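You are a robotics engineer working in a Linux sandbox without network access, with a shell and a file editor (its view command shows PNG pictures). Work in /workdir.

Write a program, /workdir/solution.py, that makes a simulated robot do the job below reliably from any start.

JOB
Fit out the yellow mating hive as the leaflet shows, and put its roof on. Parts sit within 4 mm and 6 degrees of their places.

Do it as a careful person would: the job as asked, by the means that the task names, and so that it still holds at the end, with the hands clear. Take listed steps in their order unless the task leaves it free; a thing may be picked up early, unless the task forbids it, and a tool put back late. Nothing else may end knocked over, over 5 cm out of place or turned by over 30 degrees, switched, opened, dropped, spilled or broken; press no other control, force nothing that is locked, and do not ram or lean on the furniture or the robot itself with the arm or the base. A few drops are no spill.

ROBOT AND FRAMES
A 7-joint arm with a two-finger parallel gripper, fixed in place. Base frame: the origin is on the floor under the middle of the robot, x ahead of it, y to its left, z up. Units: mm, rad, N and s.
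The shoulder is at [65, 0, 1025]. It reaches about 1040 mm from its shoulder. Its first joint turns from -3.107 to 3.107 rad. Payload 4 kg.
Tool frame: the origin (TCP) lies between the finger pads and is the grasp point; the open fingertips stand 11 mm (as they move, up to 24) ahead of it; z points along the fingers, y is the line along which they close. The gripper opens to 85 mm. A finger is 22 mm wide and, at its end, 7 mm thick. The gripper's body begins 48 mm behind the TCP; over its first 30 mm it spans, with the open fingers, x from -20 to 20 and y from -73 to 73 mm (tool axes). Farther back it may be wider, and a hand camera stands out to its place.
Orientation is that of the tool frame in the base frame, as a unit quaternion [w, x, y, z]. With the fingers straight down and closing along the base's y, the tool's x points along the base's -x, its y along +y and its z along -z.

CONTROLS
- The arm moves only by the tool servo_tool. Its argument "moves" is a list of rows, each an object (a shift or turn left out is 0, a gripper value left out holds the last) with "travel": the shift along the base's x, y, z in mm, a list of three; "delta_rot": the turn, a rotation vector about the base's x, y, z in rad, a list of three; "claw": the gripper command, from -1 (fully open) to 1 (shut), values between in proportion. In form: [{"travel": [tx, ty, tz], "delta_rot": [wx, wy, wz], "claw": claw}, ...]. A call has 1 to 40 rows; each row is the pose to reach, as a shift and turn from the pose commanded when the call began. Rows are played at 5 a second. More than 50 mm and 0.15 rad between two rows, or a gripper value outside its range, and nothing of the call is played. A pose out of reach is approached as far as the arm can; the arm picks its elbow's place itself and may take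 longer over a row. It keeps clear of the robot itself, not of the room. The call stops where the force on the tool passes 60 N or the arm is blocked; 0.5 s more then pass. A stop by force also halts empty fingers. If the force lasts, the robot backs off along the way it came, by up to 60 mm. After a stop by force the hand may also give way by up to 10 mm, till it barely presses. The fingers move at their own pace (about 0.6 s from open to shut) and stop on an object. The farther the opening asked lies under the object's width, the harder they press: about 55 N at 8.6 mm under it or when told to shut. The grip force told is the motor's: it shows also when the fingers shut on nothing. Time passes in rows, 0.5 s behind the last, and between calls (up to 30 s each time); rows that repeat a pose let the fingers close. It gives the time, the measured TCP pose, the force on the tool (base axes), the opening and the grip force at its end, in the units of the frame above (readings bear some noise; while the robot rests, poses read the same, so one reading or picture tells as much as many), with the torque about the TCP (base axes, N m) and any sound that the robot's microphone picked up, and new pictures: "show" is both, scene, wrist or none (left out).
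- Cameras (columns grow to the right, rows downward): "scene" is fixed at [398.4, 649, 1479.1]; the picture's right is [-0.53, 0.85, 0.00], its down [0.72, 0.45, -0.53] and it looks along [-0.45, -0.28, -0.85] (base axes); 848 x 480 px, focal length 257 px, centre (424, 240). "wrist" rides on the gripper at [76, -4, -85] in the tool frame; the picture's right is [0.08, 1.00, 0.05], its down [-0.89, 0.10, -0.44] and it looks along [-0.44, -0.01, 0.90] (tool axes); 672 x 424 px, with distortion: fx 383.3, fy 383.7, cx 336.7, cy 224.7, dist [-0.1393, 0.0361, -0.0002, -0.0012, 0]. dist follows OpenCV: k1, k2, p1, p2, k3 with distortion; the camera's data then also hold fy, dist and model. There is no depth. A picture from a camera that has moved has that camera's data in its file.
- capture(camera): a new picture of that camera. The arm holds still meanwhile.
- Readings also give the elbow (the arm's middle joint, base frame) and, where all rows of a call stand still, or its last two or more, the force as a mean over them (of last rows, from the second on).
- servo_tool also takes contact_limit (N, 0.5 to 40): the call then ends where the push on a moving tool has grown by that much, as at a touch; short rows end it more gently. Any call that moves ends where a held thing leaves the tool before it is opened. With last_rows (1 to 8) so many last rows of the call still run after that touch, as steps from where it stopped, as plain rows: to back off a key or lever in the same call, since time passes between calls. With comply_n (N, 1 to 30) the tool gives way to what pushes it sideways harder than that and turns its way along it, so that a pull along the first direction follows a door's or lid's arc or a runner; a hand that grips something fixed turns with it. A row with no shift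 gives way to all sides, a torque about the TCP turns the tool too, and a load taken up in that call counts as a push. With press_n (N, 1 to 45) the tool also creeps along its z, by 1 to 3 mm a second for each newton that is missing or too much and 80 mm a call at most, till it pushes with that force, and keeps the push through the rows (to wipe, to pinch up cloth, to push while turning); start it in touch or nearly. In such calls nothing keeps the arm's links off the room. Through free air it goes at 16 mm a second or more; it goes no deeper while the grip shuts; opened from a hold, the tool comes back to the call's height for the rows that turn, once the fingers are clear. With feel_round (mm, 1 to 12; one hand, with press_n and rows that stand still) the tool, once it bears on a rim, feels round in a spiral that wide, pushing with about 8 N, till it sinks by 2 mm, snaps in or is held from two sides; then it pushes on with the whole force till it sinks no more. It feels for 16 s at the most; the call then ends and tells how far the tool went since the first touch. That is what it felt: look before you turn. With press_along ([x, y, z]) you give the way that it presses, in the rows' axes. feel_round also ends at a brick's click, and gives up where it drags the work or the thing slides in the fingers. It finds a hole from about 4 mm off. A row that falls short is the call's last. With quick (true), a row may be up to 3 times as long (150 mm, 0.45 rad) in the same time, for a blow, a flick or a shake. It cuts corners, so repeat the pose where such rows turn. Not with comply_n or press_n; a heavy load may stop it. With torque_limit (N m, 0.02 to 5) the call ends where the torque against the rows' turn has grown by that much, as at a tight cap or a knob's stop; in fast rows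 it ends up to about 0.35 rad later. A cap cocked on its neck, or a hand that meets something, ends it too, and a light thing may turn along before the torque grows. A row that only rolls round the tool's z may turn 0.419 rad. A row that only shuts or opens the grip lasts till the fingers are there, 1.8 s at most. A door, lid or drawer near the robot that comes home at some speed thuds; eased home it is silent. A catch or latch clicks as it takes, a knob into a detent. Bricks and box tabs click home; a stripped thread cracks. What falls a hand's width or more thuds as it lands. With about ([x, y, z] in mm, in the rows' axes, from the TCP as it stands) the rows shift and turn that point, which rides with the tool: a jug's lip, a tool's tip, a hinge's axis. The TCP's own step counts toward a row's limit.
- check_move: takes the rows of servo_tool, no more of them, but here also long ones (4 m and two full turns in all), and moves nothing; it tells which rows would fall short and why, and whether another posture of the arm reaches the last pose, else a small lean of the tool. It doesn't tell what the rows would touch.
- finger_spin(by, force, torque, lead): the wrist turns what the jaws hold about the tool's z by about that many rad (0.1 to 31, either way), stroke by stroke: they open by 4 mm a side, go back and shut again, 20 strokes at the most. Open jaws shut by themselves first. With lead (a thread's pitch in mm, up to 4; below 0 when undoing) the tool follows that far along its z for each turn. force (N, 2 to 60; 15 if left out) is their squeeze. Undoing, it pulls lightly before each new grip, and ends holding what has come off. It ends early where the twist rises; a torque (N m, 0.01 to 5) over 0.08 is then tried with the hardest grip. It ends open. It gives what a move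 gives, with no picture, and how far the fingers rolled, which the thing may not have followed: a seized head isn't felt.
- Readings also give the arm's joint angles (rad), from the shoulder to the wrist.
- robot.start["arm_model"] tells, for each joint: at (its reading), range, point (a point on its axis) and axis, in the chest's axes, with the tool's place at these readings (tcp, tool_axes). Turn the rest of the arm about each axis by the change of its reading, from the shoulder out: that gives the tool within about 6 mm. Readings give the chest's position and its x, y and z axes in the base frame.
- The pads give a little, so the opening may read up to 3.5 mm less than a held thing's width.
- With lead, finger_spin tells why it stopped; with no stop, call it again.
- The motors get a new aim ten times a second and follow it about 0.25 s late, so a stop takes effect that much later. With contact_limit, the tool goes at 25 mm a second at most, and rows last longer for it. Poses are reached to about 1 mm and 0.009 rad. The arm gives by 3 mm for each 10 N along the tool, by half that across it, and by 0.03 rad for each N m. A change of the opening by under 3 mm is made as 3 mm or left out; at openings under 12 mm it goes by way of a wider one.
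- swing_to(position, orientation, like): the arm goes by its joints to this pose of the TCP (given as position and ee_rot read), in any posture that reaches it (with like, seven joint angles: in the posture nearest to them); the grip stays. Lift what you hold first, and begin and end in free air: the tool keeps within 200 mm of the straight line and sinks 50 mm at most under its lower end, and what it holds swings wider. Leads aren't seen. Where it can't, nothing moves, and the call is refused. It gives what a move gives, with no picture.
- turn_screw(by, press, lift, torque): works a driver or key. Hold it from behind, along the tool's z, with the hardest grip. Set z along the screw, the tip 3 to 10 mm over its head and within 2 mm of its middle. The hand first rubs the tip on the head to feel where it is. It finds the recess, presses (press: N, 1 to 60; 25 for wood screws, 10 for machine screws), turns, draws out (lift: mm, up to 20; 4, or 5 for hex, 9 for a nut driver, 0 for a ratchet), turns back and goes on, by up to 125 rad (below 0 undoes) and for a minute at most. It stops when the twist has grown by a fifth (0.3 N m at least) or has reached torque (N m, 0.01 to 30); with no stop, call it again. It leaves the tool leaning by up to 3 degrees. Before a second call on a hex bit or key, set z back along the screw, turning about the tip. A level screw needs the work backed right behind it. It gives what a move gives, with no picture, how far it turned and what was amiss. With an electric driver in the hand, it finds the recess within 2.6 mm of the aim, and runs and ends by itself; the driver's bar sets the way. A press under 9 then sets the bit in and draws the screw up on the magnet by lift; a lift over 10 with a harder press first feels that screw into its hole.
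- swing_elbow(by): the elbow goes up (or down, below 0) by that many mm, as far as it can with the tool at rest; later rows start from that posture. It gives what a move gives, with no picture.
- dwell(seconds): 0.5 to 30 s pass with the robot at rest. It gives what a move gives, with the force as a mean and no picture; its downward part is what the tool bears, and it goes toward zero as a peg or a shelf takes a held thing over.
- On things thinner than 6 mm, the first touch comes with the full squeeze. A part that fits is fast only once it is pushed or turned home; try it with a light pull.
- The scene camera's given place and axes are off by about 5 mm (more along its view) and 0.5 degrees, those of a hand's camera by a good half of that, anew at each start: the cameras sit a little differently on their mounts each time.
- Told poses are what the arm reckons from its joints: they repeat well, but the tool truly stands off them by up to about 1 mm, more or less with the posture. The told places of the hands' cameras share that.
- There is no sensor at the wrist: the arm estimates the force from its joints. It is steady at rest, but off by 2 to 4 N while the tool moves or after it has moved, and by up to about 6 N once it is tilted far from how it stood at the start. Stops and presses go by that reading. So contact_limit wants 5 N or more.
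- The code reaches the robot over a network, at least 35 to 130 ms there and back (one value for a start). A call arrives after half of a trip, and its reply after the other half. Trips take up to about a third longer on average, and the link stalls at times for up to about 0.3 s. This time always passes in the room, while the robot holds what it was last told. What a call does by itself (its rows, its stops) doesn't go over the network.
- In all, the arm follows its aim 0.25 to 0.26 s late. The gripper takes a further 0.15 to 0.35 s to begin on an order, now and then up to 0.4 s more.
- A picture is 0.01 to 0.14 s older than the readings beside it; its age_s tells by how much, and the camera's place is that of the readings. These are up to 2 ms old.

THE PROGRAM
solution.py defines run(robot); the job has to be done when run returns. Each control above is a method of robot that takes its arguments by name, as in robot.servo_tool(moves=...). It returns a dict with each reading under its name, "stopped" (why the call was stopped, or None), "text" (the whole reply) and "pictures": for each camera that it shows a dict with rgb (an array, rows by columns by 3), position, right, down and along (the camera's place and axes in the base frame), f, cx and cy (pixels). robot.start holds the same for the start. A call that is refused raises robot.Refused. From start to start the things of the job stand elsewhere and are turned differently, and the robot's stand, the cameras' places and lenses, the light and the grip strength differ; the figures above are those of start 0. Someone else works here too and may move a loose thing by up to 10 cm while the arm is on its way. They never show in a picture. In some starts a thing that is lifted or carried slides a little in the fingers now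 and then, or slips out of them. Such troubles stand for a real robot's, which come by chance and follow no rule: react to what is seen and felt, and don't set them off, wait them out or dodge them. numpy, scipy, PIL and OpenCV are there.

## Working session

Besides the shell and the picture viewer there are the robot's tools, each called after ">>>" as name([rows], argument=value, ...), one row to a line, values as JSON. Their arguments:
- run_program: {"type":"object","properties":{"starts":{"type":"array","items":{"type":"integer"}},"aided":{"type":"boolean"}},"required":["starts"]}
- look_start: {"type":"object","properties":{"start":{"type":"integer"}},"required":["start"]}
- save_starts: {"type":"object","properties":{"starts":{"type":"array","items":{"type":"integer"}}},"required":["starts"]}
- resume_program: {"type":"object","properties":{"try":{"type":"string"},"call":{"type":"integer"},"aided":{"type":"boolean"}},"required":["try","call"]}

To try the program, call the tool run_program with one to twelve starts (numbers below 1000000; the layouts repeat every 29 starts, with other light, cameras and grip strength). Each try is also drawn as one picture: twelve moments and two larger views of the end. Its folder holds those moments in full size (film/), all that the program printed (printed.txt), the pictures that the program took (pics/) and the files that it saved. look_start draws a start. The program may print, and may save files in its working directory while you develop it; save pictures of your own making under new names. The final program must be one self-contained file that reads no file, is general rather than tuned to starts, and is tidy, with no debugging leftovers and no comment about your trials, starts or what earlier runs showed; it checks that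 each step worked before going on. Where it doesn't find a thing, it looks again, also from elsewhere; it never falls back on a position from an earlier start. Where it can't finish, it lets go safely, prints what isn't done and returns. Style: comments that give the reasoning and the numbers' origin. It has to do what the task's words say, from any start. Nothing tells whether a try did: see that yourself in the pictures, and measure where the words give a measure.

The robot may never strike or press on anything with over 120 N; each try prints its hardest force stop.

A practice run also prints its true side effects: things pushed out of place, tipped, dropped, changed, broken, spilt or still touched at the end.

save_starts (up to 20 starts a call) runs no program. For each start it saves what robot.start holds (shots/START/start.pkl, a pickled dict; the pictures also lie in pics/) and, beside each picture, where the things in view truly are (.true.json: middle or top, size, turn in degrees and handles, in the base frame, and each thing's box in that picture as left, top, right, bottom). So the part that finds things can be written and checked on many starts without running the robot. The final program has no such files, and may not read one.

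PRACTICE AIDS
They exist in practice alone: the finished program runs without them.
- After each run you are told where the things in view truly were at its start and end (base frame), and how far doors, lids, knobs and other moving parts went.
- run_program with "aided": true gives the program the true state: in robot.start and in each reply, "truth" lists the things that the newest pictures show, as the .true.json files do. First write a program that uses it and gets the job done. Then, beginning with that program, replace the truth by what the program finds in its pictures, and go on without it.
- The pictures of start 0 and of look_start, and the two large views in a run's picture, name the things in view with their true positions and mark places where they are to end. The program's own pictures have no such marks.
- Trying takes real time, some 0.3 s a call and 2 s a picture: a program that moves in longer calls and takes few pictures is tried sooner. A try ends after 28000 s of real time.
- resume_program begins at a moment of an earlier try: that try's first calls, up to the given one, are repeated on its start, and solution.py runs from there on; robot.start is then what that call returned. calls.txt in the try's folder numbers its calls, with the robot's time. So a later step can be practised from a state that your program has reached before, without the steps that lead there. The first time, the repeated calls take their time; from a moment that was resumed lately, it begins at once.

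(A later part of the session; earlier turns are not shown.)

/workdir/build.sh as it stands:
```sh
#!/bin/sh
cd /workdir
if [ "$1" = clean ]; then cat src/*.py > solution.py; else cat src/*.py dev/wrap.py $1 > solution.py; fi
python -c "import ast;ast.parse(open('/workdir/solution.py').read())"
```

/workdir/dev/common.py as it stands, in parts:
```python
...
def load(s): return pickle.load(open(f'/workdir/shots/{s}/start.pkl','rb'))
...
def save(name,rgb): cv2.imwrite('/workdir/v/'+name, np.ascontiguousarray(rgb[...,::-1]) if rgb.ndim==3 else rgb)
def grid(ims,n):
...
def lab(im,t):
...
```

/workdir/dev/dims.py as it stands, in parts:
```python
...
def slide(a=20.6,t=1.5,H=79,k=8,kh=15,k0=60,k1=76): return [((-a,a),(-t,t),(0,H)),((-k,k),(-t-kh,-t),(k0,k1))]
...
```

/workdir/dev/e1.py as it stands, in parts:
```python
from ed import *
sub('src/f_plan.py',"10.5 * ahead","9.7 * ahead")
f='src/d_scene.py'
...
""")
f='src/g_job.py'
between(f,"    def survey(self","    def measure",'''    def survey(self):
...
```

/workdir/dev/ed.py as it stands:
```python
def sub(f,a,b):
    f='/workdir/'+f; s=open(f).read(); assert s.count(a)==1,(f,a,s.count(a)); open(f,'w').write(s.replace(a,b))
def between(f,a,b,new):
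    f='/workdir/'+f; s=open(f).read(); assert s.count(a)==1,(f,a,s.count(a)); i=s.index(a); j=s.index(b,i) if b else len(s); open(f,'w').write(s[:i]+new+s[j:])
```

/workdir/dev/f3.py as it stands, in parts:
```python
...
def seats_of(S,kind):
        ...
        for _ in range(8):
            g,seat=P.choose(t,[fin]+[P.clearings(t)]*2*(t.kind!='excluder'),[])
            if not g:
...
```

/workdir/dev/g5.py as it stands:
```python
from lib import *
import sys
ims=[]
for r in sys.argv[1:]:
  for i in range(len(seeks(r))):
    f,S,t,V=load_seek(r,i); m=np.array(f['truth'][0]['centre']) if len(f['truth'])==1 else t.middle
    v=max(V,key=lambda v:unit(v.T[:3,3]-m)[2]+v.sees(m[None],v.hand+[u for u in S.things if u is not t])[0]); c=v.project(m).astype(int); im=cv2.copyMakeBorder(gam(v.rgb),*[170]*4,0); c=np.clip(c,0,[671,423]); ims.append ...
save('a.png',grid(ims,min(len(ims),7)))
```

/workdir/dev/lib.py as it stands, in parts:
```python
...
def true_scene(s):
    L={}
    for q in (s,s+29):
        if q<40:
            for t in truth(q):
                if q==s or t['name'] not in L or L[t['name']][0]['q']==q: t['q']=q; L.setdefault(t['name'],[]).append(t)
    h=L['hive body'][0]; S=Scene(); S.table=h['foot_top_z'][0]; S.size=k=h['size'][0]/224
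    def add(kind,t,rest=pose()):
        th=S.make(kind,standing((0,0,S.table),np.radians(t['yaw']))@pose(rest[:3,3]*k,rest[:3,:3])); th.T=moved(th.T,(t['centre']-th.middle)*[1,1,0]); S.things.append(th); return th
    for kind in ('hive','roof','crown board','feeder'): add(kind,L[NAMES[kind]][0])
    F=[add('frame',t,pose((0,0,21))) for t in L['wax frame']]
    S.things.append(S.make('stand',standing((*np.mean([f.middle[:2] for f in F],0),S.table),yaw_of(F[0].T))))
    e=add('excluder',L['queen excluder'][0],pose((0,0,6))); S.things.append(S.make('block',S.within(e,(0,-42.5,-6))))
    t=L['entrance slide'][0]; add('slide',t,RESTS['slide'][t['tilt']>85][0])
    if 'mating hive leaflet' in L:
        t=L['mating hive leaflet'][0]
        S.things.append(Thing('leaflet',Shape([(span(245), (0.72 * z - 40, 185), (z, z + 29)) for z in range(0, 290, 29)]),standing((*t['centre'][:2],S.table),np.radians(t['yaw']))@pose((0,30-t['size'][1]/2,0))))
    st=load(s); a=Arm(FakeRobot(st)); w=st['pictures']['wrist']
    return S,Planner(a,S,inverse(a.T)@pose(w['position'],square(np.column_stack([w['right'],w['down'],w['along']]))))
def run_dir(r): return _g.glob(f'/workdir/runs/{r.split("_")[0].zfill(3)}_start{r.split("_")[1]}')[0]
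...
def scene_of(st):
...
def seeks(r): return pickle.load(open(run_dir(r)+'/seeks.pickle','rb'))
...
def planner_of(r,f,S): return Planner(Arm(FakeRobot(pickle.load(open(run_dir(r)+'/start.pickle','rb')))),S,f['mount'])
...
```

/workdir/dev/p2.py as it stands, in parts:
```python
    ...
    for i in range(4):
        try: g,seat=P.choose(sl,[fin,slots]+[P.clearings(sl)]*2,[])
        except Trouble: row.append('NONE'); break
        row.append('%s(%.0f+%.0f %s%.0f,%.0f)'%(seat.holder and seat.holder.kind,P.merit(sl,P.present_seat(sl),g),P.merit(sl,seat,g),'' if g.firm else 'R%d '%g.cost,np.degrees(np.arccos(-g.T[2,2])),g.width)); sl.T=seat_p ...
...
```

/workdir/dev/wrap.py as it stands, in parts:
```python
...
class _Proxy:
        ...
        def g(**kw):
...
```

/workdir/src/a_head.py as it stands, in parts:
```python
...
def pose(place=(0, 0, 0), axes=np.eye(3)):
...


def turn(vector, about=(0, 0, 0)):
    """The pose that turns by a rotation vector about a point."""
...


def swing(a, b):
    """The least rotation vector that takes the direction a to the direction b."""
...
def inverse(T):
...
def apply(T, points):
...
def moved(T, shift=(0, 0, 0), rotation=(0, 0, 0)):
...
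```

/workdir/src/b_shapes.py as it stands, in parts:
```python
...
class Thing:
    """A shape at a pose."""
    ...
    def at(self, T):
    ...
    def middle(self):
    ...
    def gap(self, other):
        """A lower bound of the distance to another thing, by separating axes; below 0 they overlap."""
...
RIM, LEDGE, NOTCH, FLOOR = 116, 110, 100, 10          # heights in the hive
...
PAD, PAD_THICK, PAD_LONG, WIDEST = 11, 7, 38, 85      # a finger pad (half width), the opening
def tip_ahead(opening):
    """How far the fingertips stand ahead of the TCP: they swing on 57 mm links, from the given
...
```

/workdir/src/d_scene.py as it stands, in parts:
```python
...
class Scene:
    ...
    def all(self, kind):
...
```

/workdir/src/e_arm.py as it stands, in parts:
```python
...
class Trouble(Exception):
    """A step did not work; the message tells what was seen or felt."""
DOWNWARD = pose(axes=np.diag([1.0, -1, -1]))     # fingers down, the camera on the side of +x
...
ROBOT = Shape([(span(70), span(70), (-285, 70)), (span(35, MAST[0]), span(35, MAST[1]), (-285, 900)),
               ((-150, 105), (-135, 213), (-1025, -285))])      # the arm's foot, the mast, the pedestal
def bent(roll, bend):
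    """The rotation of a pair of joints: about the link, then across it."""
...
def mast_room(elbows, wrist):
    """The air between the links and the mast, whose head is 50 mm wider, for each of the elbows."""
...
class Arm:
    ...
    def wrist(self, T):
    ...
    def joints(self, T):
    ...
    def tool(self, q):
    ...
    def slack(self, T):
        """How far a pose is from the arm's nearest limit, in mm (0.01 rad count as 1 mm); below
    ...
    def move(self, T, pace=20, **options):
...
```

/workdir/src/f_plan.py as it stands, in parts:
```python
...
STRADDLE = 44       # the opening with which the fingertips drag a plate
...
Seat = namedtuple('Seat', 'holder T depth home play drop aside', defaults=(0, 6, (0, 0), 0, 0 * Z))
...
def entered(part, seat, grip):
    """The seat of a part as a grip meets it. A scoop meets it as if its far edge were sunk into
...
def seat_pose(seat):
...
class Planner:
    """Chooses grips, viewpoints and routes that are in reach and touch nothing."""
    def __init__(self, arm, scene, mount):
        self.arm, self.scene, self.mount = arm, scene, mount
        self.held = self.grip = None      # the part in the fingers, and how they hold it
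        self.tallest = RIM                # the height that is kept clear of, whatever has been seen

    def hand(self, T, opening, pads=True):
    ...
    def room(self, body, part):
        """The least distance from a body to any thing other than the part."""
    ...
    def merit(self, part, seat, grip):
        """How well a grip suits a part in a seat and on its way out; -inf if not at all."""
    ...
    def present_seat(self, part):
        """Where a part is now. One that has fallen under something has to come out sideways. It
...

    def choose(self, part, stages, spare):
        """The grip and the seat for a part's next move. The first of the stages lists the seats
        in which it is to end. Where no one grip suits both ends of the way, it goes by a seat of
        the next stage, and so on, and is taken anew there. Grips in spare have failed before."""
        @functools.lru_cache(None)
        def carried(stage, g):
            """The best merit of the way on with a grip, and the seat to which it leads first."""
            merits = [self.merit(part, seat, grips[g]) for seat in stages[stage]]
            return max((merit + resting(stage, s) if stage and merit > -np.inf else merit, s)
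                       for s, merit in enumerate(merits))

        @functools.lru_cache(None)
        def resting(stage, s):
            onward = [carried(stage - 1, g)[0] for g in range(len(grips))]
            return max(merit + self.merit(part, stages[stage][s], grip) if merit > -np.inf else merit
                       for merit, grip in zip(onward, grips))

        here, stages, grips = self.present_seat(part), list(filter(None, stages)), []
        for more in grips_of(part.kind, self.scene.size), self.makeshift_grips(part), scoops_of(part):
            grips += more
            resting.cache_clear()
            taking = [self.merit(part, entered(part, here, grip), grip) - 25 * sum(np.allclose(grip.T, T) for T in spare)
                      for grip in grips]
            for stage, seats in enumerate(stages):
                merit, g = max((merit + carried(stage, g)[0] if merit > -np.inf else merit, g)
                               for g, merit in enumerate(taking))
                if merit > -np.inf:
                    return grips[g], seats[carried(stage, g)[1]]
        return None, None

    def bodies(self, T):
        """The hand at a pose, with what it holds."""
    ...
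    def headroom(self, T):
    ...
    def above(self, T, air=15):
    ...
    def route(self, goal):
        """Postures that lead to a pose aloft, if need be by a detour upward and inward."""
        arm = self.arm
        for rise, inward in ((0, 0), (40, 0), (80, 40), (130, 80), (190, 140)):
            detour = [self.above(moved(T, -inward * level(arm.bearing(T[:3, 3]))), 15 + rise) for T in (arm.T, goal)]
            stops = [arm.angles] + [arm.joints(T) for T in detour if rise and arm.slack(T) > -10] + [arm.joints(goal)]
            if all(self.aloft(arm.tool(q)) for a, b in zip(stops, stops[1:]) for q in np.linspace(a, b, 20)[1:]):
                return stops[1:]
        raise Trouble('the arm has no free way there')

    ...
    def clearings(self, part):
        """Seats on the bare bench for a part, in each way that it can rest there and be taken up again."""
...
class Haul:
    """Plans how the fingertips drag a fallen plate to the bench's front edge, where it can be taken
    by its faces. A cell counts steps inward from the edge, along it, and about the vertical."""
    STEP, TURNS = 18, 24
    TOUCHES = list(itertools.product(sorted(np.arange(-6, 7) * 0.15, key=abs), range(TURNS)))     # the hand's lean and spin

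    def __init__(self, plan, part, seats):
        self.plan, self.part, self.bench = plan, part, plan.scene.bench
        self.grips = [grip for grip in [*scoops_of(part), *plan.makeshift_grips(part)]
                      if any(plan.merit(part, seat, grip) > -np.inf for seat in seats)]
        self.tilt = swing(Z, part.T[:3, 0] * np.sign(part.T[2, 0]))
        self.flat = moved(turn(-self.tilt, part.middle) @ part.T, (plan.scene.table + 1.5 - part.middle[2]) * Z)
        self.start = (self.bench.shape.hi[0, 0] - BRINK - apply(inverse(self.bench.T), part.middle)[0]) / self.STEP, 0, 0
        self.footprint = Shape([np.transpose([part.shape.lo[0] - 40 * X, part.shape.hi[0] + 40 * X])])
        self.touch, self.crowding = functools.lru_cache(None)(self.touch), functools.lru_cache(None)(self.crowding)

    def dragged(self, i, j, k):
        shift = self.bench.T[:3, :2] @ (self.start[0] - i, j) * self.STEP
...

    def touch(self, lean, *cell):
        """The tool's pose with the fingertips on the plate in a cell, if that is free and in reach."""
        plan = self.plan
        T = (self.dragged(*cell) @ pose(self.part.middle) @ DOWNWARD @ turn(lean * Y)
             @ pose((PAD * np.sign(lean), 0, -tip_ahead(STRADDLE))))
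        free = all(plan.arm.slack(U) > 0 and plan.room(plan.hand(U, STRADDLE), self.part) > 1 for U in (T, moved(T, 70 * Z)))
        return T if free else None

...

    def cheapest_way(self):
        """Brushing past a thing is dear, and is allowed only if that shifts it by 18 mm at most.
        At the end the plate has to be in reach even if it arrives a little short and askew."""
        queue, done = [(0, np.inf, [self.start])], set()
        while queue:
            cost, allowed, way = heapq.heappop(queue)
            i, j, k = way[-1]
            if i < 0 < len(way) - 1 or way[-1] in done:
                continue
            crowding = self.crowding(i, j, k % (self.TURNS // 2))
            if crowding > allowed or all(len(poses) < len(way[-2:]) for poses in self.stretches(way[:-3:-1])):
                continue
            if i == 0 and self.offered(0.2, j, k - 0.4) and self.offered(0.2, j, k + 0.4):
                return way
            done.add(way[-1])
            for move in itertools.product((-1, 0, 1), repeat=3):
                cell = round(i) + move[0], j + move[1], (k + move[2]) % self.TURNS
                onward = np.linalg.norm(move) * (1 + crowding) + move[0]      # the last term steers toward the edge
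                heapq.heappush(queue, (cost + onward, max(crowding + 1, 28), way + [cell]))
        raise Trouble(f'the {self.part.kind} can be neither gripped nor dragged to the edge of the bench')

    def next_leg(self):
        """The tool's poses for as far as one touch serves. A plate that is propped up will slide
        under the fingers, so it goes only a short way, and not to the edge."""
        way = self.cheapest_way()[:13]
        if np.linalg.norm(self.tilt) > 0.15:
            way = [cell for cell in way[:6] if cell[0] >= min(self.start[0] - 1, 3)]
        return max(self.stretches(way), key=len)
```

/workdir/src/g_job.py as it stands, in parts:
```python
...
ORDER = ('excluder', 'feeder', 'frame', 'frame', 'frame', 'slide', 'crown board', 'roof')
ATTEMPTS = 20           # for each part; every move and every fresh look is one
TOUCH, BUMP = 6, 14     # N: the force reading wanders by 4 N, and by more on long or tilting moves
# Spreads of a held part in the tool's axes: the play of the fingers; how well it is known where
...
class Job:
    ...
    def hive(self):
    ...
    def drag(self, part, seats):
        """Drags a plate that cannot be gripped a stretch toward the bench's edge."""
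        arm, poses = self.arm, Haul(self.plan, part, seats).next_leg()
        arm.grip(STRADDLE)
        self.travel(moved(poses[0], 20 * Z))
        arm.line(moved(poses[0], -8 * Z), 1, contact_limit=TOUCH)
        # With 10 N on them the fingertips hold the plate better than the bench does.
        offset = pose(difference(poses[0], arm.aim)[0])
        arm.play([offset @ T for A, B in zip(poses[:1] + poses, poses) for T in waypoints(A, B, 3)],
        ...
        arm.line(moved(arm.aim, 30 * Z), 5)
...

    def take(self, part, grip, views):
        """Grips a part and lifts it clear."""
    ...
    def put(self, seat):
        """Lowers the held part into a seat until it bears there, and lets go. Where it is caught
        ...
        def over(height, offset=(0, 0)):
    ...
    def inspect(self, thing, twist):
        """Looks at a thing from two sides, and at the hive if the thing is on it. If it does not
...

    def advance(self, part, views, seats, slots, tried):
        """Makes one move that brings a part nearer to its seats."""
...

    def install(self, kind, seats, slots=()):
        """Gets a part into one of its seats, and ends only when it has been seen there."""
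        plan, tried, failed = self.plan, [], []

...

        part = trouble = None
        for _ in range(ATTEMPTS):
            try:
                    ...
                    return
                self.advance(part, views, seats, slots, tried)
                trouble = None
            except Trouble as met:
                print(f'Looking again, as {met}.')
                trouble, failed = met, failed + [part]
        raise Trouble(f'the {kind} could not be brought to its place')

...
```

```bash
cd /workdir/dev && export OMP_NUM_THREADS=1 && for s in 0 10 2; do grep -m1 -B4 "no free way" ../runs/034_start$s/log.txt | cut -c1-150; done; grep -B3 -A1 "something outside" ../runs/034_start{0,10}/log.txt | cut -c24-190; python g5.py 34_2 34_3 34_10 34_0
```

```text
   #288 t917 grip [-194.  616.  745.] e [ 0.2  0.1  0.1] [-3.4 -3.8 -0.9] F [-0.7, -2.0, -0.8] w 2.9
   #289 t919 play [-195.  617.  771.] e [ 0.   0.5  1. ] [ 0.3 -0.4 -0.6] F [-0.9, -0.2, -1.4] w 2.9
PUT cpu 258
   #290 t926 play [-194.  616.  942.] e [ 0.3  0.   0.1] [ 3.1  0.  -0.6] F [-0.4, -0.4, -2.5] w 2.9
TROUBLE the arm has no free way there
   #158 t479 grip [-98. 666. 738.] e [ 0.5  0.2  0. ] [-1.2  3.7 -1.2] F [-1.8, -0.3, 2.9] w 2.8
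   #159 t480 play [-99. 665. 763.] e [ 0.2 -0.3 -0.2] [-1.3  5.2  0.2] F [-1.7, -0.1, 2.2] w 2.8
PUT cpu 134
   #160 t488 play [-98. 666. 934.] e [ 0.6 -0.1  0.3] [ 0.1  5.2  0.1] F [-1.2, -1.3, 0.2] w 2.8
TROUBLE the arm has no free way there
  fit12 excluder r.inspect [317, 320] 0.72(116) 0.74(103) [0.1 0.1 -0.5 | 0.1 -0.2 -0.3] ERR -0.6,0.8,-0.6/-33.2 tilt 90
  choose -36+24 [  0.  -30.  103.3] lean 0 w 3 SCOOP103 hive
TAKE excluder cpu 313
   #321 t1017 grip [  65.  451.  923.] e [-0.5 -0.2  0.3] [ 0.7  0.6 -0.4] F [2.4, -2.3, 1.6] w 19.2
TROUBLE the arm has no free way there
txt-   #196 t630 swin [ 144.  927.  898.] e [-0.2 -0.1  0. ] [-0.1 -4.6  3.5] F [-0.5, -1.7, 0.8] w 44.4
txt-   #197 t635 play [ 144.  927.  790.] e [ 0.3 -0.   0.4] [-0.1 -4.6  3.5] F [-0.5, -0.7, -0.7] w 44.4
txt-   #198 t641 play [ 144.  928.  769.] e [ 0.2  0.2  7.3] [ 0.2 -3.4  1. ] F [-1.2, -0.9, -1.1] w 44.4 stopped in row 27: TOUCH
txt:   #199 t648 play [   2.  869.  768.] e [39.5 49.1 -0.1] [20.6 -2.5 -2.7] F [-1.6, -0.5, 0.5] w 44.4 stopped in row 31: the arm was blocked (hand on something outs
txt-   #200 t650 play [   2.  869.  798.] e [ 0.7 -0.2 -0.5] [ 0.  0.  0.] F [0.4, -0.9, -0.6] w 44.4

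.txt-   #100 t290 play [ 242.  840.  784.] e [-0.1 -0.   0. ] [ 2.2 -2.  -1.5] F [-0.7, -0.2, 0.3] w 44.0
.txt-   #101 t297 play [ 242.  840.  763.] e [ 0.1  0.4  7.6] [ 4.1 -1.3  0.2] F [-1.2, 0.6, 3.0] w 44.0 stopped in row 28: TOUCH
.txt-   #102 t305 play [  44.  790.  763.] e [ 1.1  2.3 -0.5] [ 9.5 -2.6  0.9] F [1.0, 1.6, 9.3] w 44.0
.txt:   #103 t306 play [  44.  789.  763.] e [ -0.1  -0.5 -29.6] [-0.5 -2.3 -2.5] F [-0.3, -0.7, 4.5] w 44.0 stopped in row 1: the arm was blocked (hand on something o
.txt-   #104 t311 play [  44.  790.  892.] e [ 0.1  0.6 -0.3] [ 0.3  4.3  1. ] F [-3.3, -0.1, 1.6] w 44.0
```

View /workdir/v/a.png

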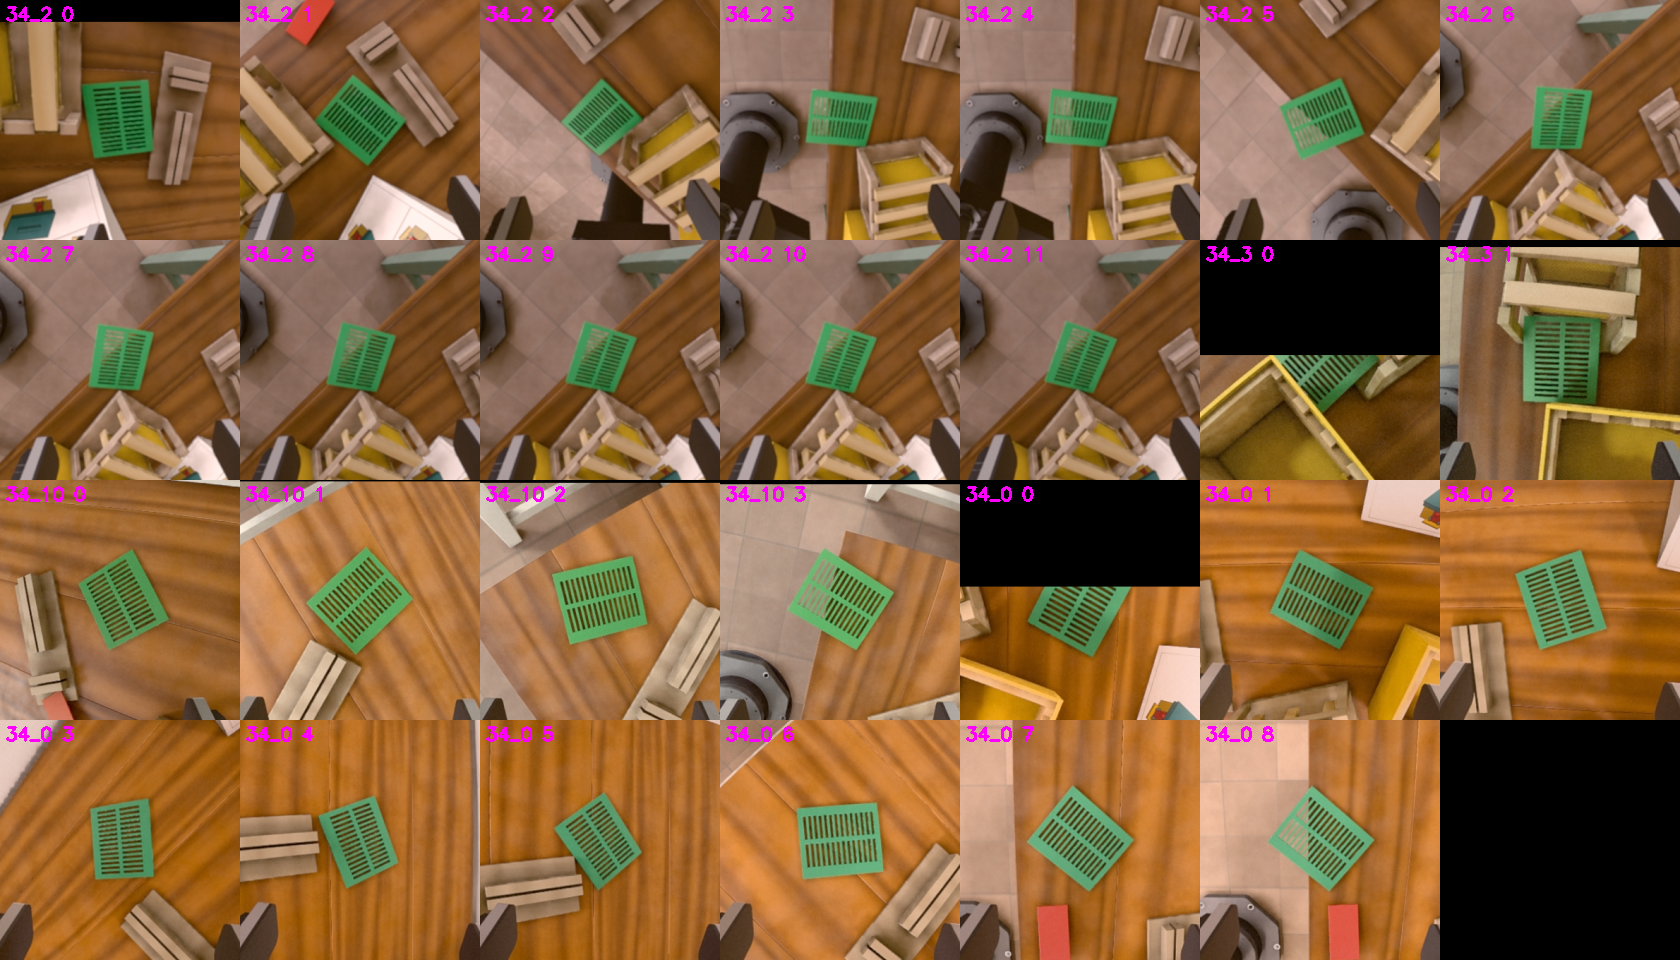

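```bash
cd /workdir/dev && export OMP_NUM_THREADS=1 && cat > g6.py <<'E'
from f3 import *
def at_state(r,n):
    st=[s for s in pickle.load(open(run_dir(r)+'/states.pickle','rb')) if s['n']<=n][-1]; S=scene_of(st); return S,planner_of(r,st,S)
def setarm(P,T): P.arm.T=P.arm.aim=T; P.arm.angles=P.arm.joints(T)
if __name__=='__main__':
  for r,n in (('34_0',288),('34_10',158),('34_2',321)):
    S,P=at_state(r,n); e=S.all('excluder')[0]; fin=seats_of(S,'excluder'); g,seat=P.choose(e,[fin],[]); a=P.arm
    P.held,P.grip=e,g; a.opening=3; T=P.above(entered(e,Seat(None,e.T),g).T@g.T); setarm(P,T); G=P.above(moved(seat_pose(seat)@g.T,130*Z))
    print(r,a.wrist(T),a.slack(T),a.angles,a.joints(G))
    rb=S.all('robot')[0]
    print([(round(P.headroom(a.tool(q))),round(P.bodies(a.tool(q))[0].gap(rb)),round(mast_room(a.upper*bent(*q[:2])[:,2],a.wrist(a.tool(q)))[0])) for q in np.linspace(a.angles,a.joints(G),10)])
    try: print(len(P.route(G)))
    except Trouble: print('none')
E
python g6.py
```

```text
34_0 [-162.18  320.86  -84.23] 32.433164702649634 [ 1.57  1.13 -0.65  2.13 -0.01 -1.6   2.17] [ 0.99  0.67  0.    1.13  0.06  1.23 -0.48]
[(15, 70, 30), (-16, 106, 41), (-48, 151, 52), (-98, 198, 62), (-130, 239, 71), (-140, 254, 80), (-127, 252, 87), (-92, 311, 94), (-41, 379, 101), (23, 313, 107)]
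none
34_10 [-127.73  357.67  -87.62] 39.23024590987177 [ 1.59  1.07 -0.45  2.06 -0.14 -1.55  1.98] [ 0.67  0.73  0.    1.03 -0.01  1.5  -0.1 ]
[(15, 105, 27), (-18, 150, 44), (-56, 194, 60), (-105, 243, 75), (-136, 293, 88), (-147, 324, 99), (-136, 322, 108), (-103, 356, 115), (-48, 324, 120), (24, 329, 123)]
none
34_2 [-194.69  236.42  109.82] -4.4242145520158545 [ 1.38  0.85 -1.38  2.27 -1.46 -1.66  2.28] [ 1.04  0.42 -0.    1.53 -0.01  1.19  1.24]
[(15, 5, -2), (-19, 14, 26), (-30, 45, 56), (-26, 88, 77), (-22, 124, 82), (-24, 168, 87), (-34, 205, 91), (-40, 242, 86), (-25, 277, 75), (23, 223, 69)]
none
```

```bash
cd /workdir/dev && export OMP_NUM_THREADS=1 && python - <<'E'
from ed import *
f='src/f_plan.py'
sub(f,"((0, 0), (40, 0), (80, 40), (130, 80), (190, 140))","((0, 0), (40, 0), (80, 40), (130, 80), (130, 0), (190, 140), (190, 0), (280, 0))")
sub(f,"""    TOUCHES = list(itertools.product(sorted(np.arange(-6, 7) * 0.15, key=abs), range(TURNS)))     # the hand's lean and spin
""","""    # How far off the plate's middle the hand may touch it, how it may lean, and how it may be turned.
    TOUCHES = list(itertools.product((0, -28, 28), sorted(np.arange(-6, 7) * 0.15, key=abs), range(TURNS)))
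""")
between(f,"    def touch(self","    def cheapest_way",'''    def touch(self, off, lean, *cell):
        """The tool's pose with the fingertips on the plate in a cell, if that is free and in reach.
        At the edge, a touch off the middle might tip the plate over."""
        plan = self.plan
        T = (self.dragged(*cell) @ pose(self.part.middle + off * X) @ DOWNWARD @ turn(lean * Y)
             @ pose((PAD * np.sign(lean), 0, -tip_ahead(STRADDLE))))
        free = (cell[0] >= 2 or not off) and all(
            plan.arm.slack(U) > 0 and plan.room(plan.hand(U, STRADDLE), self.part) > 1 for U in (T, moved(T, 70 * Z)))
        return T if free else None

    def stretches(self, way):
        """For each touch, the tool's poses along a way for as far as it serves."""
        for off, lean, spin in self.TOUCHES:
            poses = (self.touch(off, lean, i, j, (k + spin) % self.TURNS) for i, j, k in way)
            yield list(itertools.takewhile(lambda T: T is not None, poses))

    def crowding(self, *cell):
        """By how much the plate lacks 10 mm of air to the bench's ends and to other things. The
        slide gets a wider berth, as it would be swept along."""
        plate = Thing(self.part.kind, self.footprint, self.dragged(*cell) @ self.flat)
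        along = apply(inverse(self.bench.T) @ plate.T, plate.shape.corners)[:, 1]
        gaps = [plate.gap(thing) - 24 * (thing.kind == 'slide') for thing in self.plan.scene.things if thing is not self.part]
        return 10 - min(10, *gaps, along.min() - self.bench.shape.lo[0, 1], self.bench.shape.hi[0, 1] - along.max())

    def offered(self, *cell):
        """Whether the plate can go from a cell into its seat."""
        plate = self.part.at(self.dragged(*cell) @ self.flat)
        seat = Seat(None, plate.T, RIM * (self.plan.room(plate, self.part) < 16))
        return plate.T[:3, 2] @ self.bench.T[:3, 0] > 0.2 and any(
            self.plan.merit(self.part, entered(self.part, seat, grip), grip) > -np.inf for grip in self.grips)

''')
sub(f,"if i == 0 and self.offered(0.2, j, k - 0.4) and self.offered(0.2, j, k + 0.4):","if i == 0 and crowding < 5 and self.offered(0.2, j, k - 0.4) and self.offered(0.2, j, k + 0.4):")
sub(f,"np.linalg.norm(move) * (1 + crowding) + move[0]","np.linalg.norm(move) * (1 + crowding ** 2 / 8) + move[0]")
E
python g6.py | grep -v '^\['; cat > g7.py <<'E'
from g6 import *
def simulate(S,P,t):
    fin=seats_of(S,t.kind); row=[]; t0=time.time(); paths=[t.T]
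    for _ in range(10):
        g,seat=P.choose(t,[fin],[])
        if g: row.append('hive(%.0f c%.0f)'%(P.merit(t,entered(t,P.present_seat(t),g),g),g.cost)); break
        try: W=Haul(P,t,fin).next_leg()
        except Trouble: row.append('NONE'); break
        face=t.T[:3,0]*np.sign(t.T[2,0]); T0=moved(turn(swing(face,Z),t.middle)@t.T,(S.table+1.5-t.middle[2])*Z); TT=[w@inverse(W[0])@T0 for w in W]; t.T=TT[-1]; paths+=TT
        row.append('drag%d(l%.0f o%.0f %.0fs)'%(len(W),np.degrees(np.arccos(min(-W[0][2,2],1))),np.linalg.norm((apply(W[0],23*Z)-t.at(T0).middle)[:2]),time.time()-t0))
    im=np.full((420,520,3),255,np.uint8); B=inverse(S.bench.T)
    def poly(u,col):
        for c in u.shape.corners.reshape(-1,8,3):
            p=apply(B@u.T,c); cv2.polylines(im,[cv2.convexHull(np.int32(np.c_[p[:,1]-S.bench.shape.lo[0,1]+20,p[:,0]-S.bench.shape.hi[0,0]+640]*.55))],True,col,1)
    for u in S.things+[S.bench]:
        if u is not t: poly(u,(255,0,0) if u.kind=='slide' else (0,0,0))
    for T in paths: poly(t.at(T),(0,170,0))
    poly(t.at(paths[0]),(0,0,255))
    return row,im
if __name__=='__main__':
  for c in sys.argv[1:]:
    r,i=c.split(':'); S,P=at_state(r,seeks(r)[int(i)]['n']+14); row,im=simulate(S,P,S.all('excluder')[0]); print(c,*row,flush=True); pickle.dump(lab(im,c),open('cache/im_%s.pk'%r,'wb'))
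E
(timeout 550 python g7.py 34_2:1 34_0:1 > o0.txt 2>&1 & timeout 550 python g7.py 34_3:1 33_4:0 > o1.txt 2>&1; wait); cat o0.txt o1.txt; python -c "
from lib import *
save('a.png',grid([pickle.load(open('cache/im_%s.pk'%r,'rb')) for r in ('34_2','34_0','34_3','33_4')],2))"
```

```text
34_0 [-162.18  320.86  -84.23] 32.433164702649634 [ 1.57  1.13 -0.65  2.13 -0.01 -1.6   2.17] [ 0.99  0.67  0.    1.13  0.06  1.23 -0.48]
3
34_10 [-127.73  357.67  -87.62] 39.23024590987177 [ 1.59  1.07 -0.45  2.06 -0.14 -1.55  1.98] [ 0.67  0.73  0.    1.03 -0.01  1.5  -0.1 ]
3
34_2 [-194.69  236.42  109.82] -4.4242145520158545 [ 1.38  0.85 -1.38  2.27 -1.46 -1.66  2.28] [ 1.04  0.42 -0.    1.53 -0.01  1.19  1.24]
none
34_2:1 NONE
34_0:1 drag6(l26 o18 33s) drag11(l52 o21 55s) drag13(l43 o20 59s) drag13(l34 o9 60s) drag3(l9 o11 62s) hive(44 c30)
34_3:1 drag2(l0 o28 7s) NONE
33_4:0 drag6(l0 o0 8s) NONE
```

View /workdir/v/a.png

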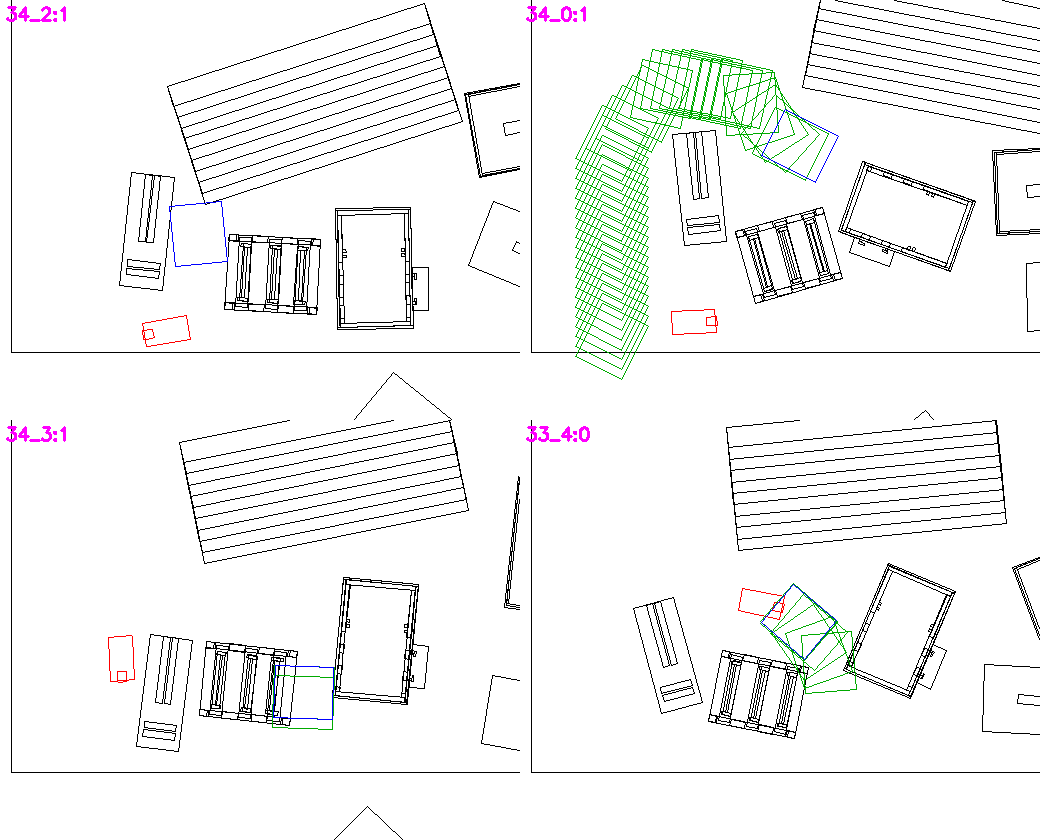

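```bash
cd /workdir/dev && export OMP_NUM_THREADS=1 && python - <<'E'
from ed import *
f='src/f_plan.py'
between(f,"    def crowding(self","    def offered",'''    def gaps(self, cell, things):
        """The air that the plate has in a cell: to the things, and to the bench's two ends."""
        plate = Thing(self.part.kind, self.footprint, self.dragged(*cell) @ self.flat)
        along = apply(inverse(self.bench.T) @ plate.T, plate.shape.corners)[:, 1]
        return np.array([*map(plate.gap, things), along.min() - self.bench.shape.lo[0, 1],
                         self.bench.shape.hi[0, 1] - along.max()])

    def crowding(self, *cell):
        """By how much the plate lacks 10 mm of air. The slide counts little, as it can be set aside."""
        things = [thing for thing in self.plan.scene.things if thing is not self.part]
        return np.clip(10 - self.gaps(cell, things), 0, [4 if thing.kind == 'slide' else 99 for thing in things] + [99, 99])

    def sweeps(self, thing):
        return any(self.gaps(cell, [thing])[0] < 8 for cell in self.way[2:])

''')
sub(f,"""functools.lru_cache(None)(self.crowding)
""","""functools.lru_cache(None)(self.crowding)
        self.way = self.cheapest_way()
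""")
sub(f,"way = self.cheapest_way()[:13]","way = self.way[:13]")
sub(f,"queue, done = [(0, np.inf, [self.start])], set()","queue, done = [(0, [self.start], np.inf)], set()")
sub(f,"cost, allowed, way = heapq","cost, way, allowed = heapq")
sub(f,"if crowding > allowed or","if any(crowding > allowed) or")
sub(f,"and crowding < 5 and","and crowding.max() < 5 and")
sub(f,"(1 + crowding ** 2 / 8)","(1 + crowding @ crowding / 8)")
sub(f,"(cost + onward, max(crowding + 1, 28), way + [cell])","(cost + onward, way + [cell], np.maximum(crowding + 1, 28))")
sub(f,"""        self.tallest = RIM ""","""        self.tried = []                   # the grips that have been used, each with its part
        self.tallest = RIM """)
sub(f,"def choose(self, part, stages, spare):","def choose(self, part, stages):")
sub(f,"Grips in spare have failed before.","A grip that the part has had counts less.")
sub(f,"""        here, stages, grips =""","""        spare = [grip.T for thing, grip in self.tried if thing is part]
        here, stages, grips =""")
f='src/g_job.py'
between(f,"    def advance(","    def install(",'''    def carry(self, part, views, stages):
        """Moves a part to a seat of the earliest stage that it can reach. Tells whether there was one."""
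        grip, seat = self.plan.choose(part, stages)
        if grip:
            if seat.holder and not (seat.holder is self.hive and seat.holder.found):
                self.inspect(seat.holder, 0)      # it may be out of view once the part is held
            self.plan.tried.append((part, grip))
            self.take(part, grip, views)
            self.put(seat)
        return bool(grip)

''')
sub(f,"plan, tried, failed = self.plan, [], []","plan, failed = self.plan, []")
sub(f,"""                self.advance(part, views, seats, slots, tried)
""","""                if kind == 'excluder':
                    if not self.carry(part, views, [seats]):
                        self.drag(part, seats)
                elif not self.carry(part, views, [seats, slots] + 2 * [plan.clearings(part)]):
                    raise Trouble(f'no grip on the {kind} is in reach')
""")
sub(f,"""        arm, poses = self.arm, Haul(self.plan, part, seats).next_leg()
""","""        arm, plan, slide = self.arm, self.plan, self.scene.all('slide')[0]
        haul = Haul(plan, part, seats)
        if slide.found and haul.sweeps(slide) and sum(thing is slide for thing, _ in plan.tried) < 3:
            if self.carry(slide, [], [[seat for seat in plan.clearings(slide) if not haul.sweeps(slide.at(seat.T))]]):
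                return
        poses = haul.next_leg()
""")
sub('dev/g7.py',"P.choose(t,[fin],[])","P.choose(t,[fin])")
sub('dev/g7.py',"""        try: W=Haul(P,t,fin).next_leg()
        except Trouble: row.append('NONE'); break
""","""        try: h=Haul(P,t,fin); W=h.next_leg()
        except Trouble: row.append('NONE'); break
        sl=S.all('slide')[0]
        if h.sweeps(sl):
            g,seat=P.choose(sl,[[q for q in P.clearings(sl) if not h.sweeps(sl.at(q.T))]]); row.append('slide%d'%bool(g))
            if g: sl.T=seat.T; continue
""")
sub('dev/f3.py',"(t.kind!='excluder'),[])","(t.kind!='excluder'))")
sub('dev/p2.py',"""        try: g,seat=P.choose(sl,[fin,slots]+[P.clearings(sl)]*2,[])
        except Trouble: row""","""        g,seat=P.choose(sl,[fin,slots]+[P.clearings(sl)]*2)
        if not g: row""")
sub('dev/lib.py',"    return S,Planner(a,S,","    S.things.append(Thing('robot',ROBOT,pose(a.shoulder)))\n    return S,Planner(a,S,")
E
(timeout 550 python g7.py 34_2:1 33_4:0 34_10:0 34_6:0 > o0.txt 2>&1 & timeout 550 python p2.py "range(29)" > o1.txt 2>&1; wait); cat o0.txt; sed -E 's/slide.* n / /' o1.txt; python -c "
from lib import *
save('a.png',grid([pickle.load(open('cache/im_%s.pk'%r,'rb')) for r in ('34_2','33_4')],2))"
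```

```text
34_2:1 slide1 drag13(l0 o0 15s) hive(7 c103)
33_4:0 slide1 drag6(l0 o0 30s) drag8(l26 o38 42s) drag13(l43 o8 49s) drag13(l34 o9 51s) drag4(l9 o11 53s) hive(9 c29)
34_10:0 drag13(l34 o9 17s) drag13(l34 o9 18s) drag9(l17 o11 20s) hive(5 c37)
34_6:0 slide1 drag13(l17 o39 10s) drag5(l0 o0 13s) hive(-11 c103)
 0  76 21 None(127+127 75,43) block(90+114 15,43) hive(78+77 10,16) 12s
 1  68 5 block(114+114 55,44) hive(125+123 10,16) 2s
 2  86 23 block(120+82 65,43) hive(96+106 0,16) 2s
 3  55 25 block(112+97 55,43) hive(125+125 10,16) 2s
 4  49 22 block(95+113 35,41) hive(111+109 0,15) 2s
 5  4 23 None(34+97 R25 85,50) block(107+117 45,43) hive(97+124 10,16) 7s
 6  1 6 None(36+56 R40 85,49) block(112+114 55,43) hive(67+72 10,16) 6s
 7  99 12 block(89+109 65,42) hive(120+121 10,15) 2s
 8  44 8 None(102+104 105,41) block(114+109 65,41) hive(80+99 5,15) 7s
 9  10 22 None(70+89 125,41) block(117+109 65,41) hive(121+125 10,15) 4s
10  62 10 block(111+109 65,42) hive(84+107 0,15) 1s
11  44 6 None(113+118 85,41) block(110+114 55,41) hive(125+107 10,15) 5s
12  55 2 block(111+114 55,42) hive(98+52 15,15) 1s
13  93 21 None(118+121 85,43) block(100+121 35,43) hive(125+119 10,16) 14s
14  70 16 block(86+91 65,44) hive(79+92 5,16) 2s
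15  34 7 block(86+113 55,41) hive(112+121 10,15) 1s
16  40 8 block(75+114 45,41) hive(125+125 10,15) 1s
17  46 22 block(86+124 25,41) hive(111+111 0,15) 1s
18  4 10 None(83+85 110,15) block(83+115 40,15) hive(115+106 0,15) 3s
19  90 9 block(126+104 75,42) hive(125+116 10,15) 2s
20  52 5 block(54+52 65,43) hive(125+124 10,16) 1s
21  4 22 block(74+85 45,43) hive(93+94 5,16) 1s
22  54 22 block(110+110 55,42) hive(122+125 10,15) 2s
23  26 15 block(109+107 55,41) hive(83+101 5,15) 1s
24  52 5 None(82+104 105,41) block(103+118 45,41) hive(115+95 0,15) 10s
25  123 8 block(118+109 65,42) hive(119+111 10,15) 2s
26  42 24 None(103+112 95,42) block(118+109 65,42) hive(90+98 5,15) 8s
27  50 6 block(95+95 65,44) hive(125+119 10,16) 2s
28  54 11 block(112+76 75,43) hive(100+125 10,16) 1s
```

View /workdir/v/a.png

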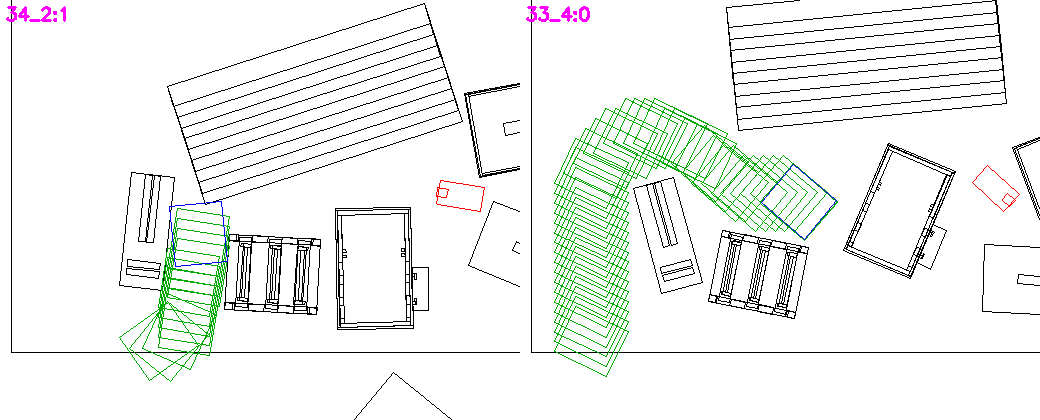

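```bash
cd /workdir/dev && python - <<'E'
from ed import *
f='src/g_job.py'
between(f,"ATTEMPTS = 20","TOUCH, BUMP","MOVES, SETBACKS = 24, 9      # the most that one part is granted\n")
sub(f,"for _ in range(ATTEMPTS):","for _ in range(MOVES):")
sub(f,"""                print(f'Looking again, as {met}.')
""","""                if len(failed) == SETBACKS:
                    raise
                print(f'Looking again, as {met}.')
""")
E
cd .. && ./build.sh; cp -r src dev/cache/src_035
```

```text
(no output)
```

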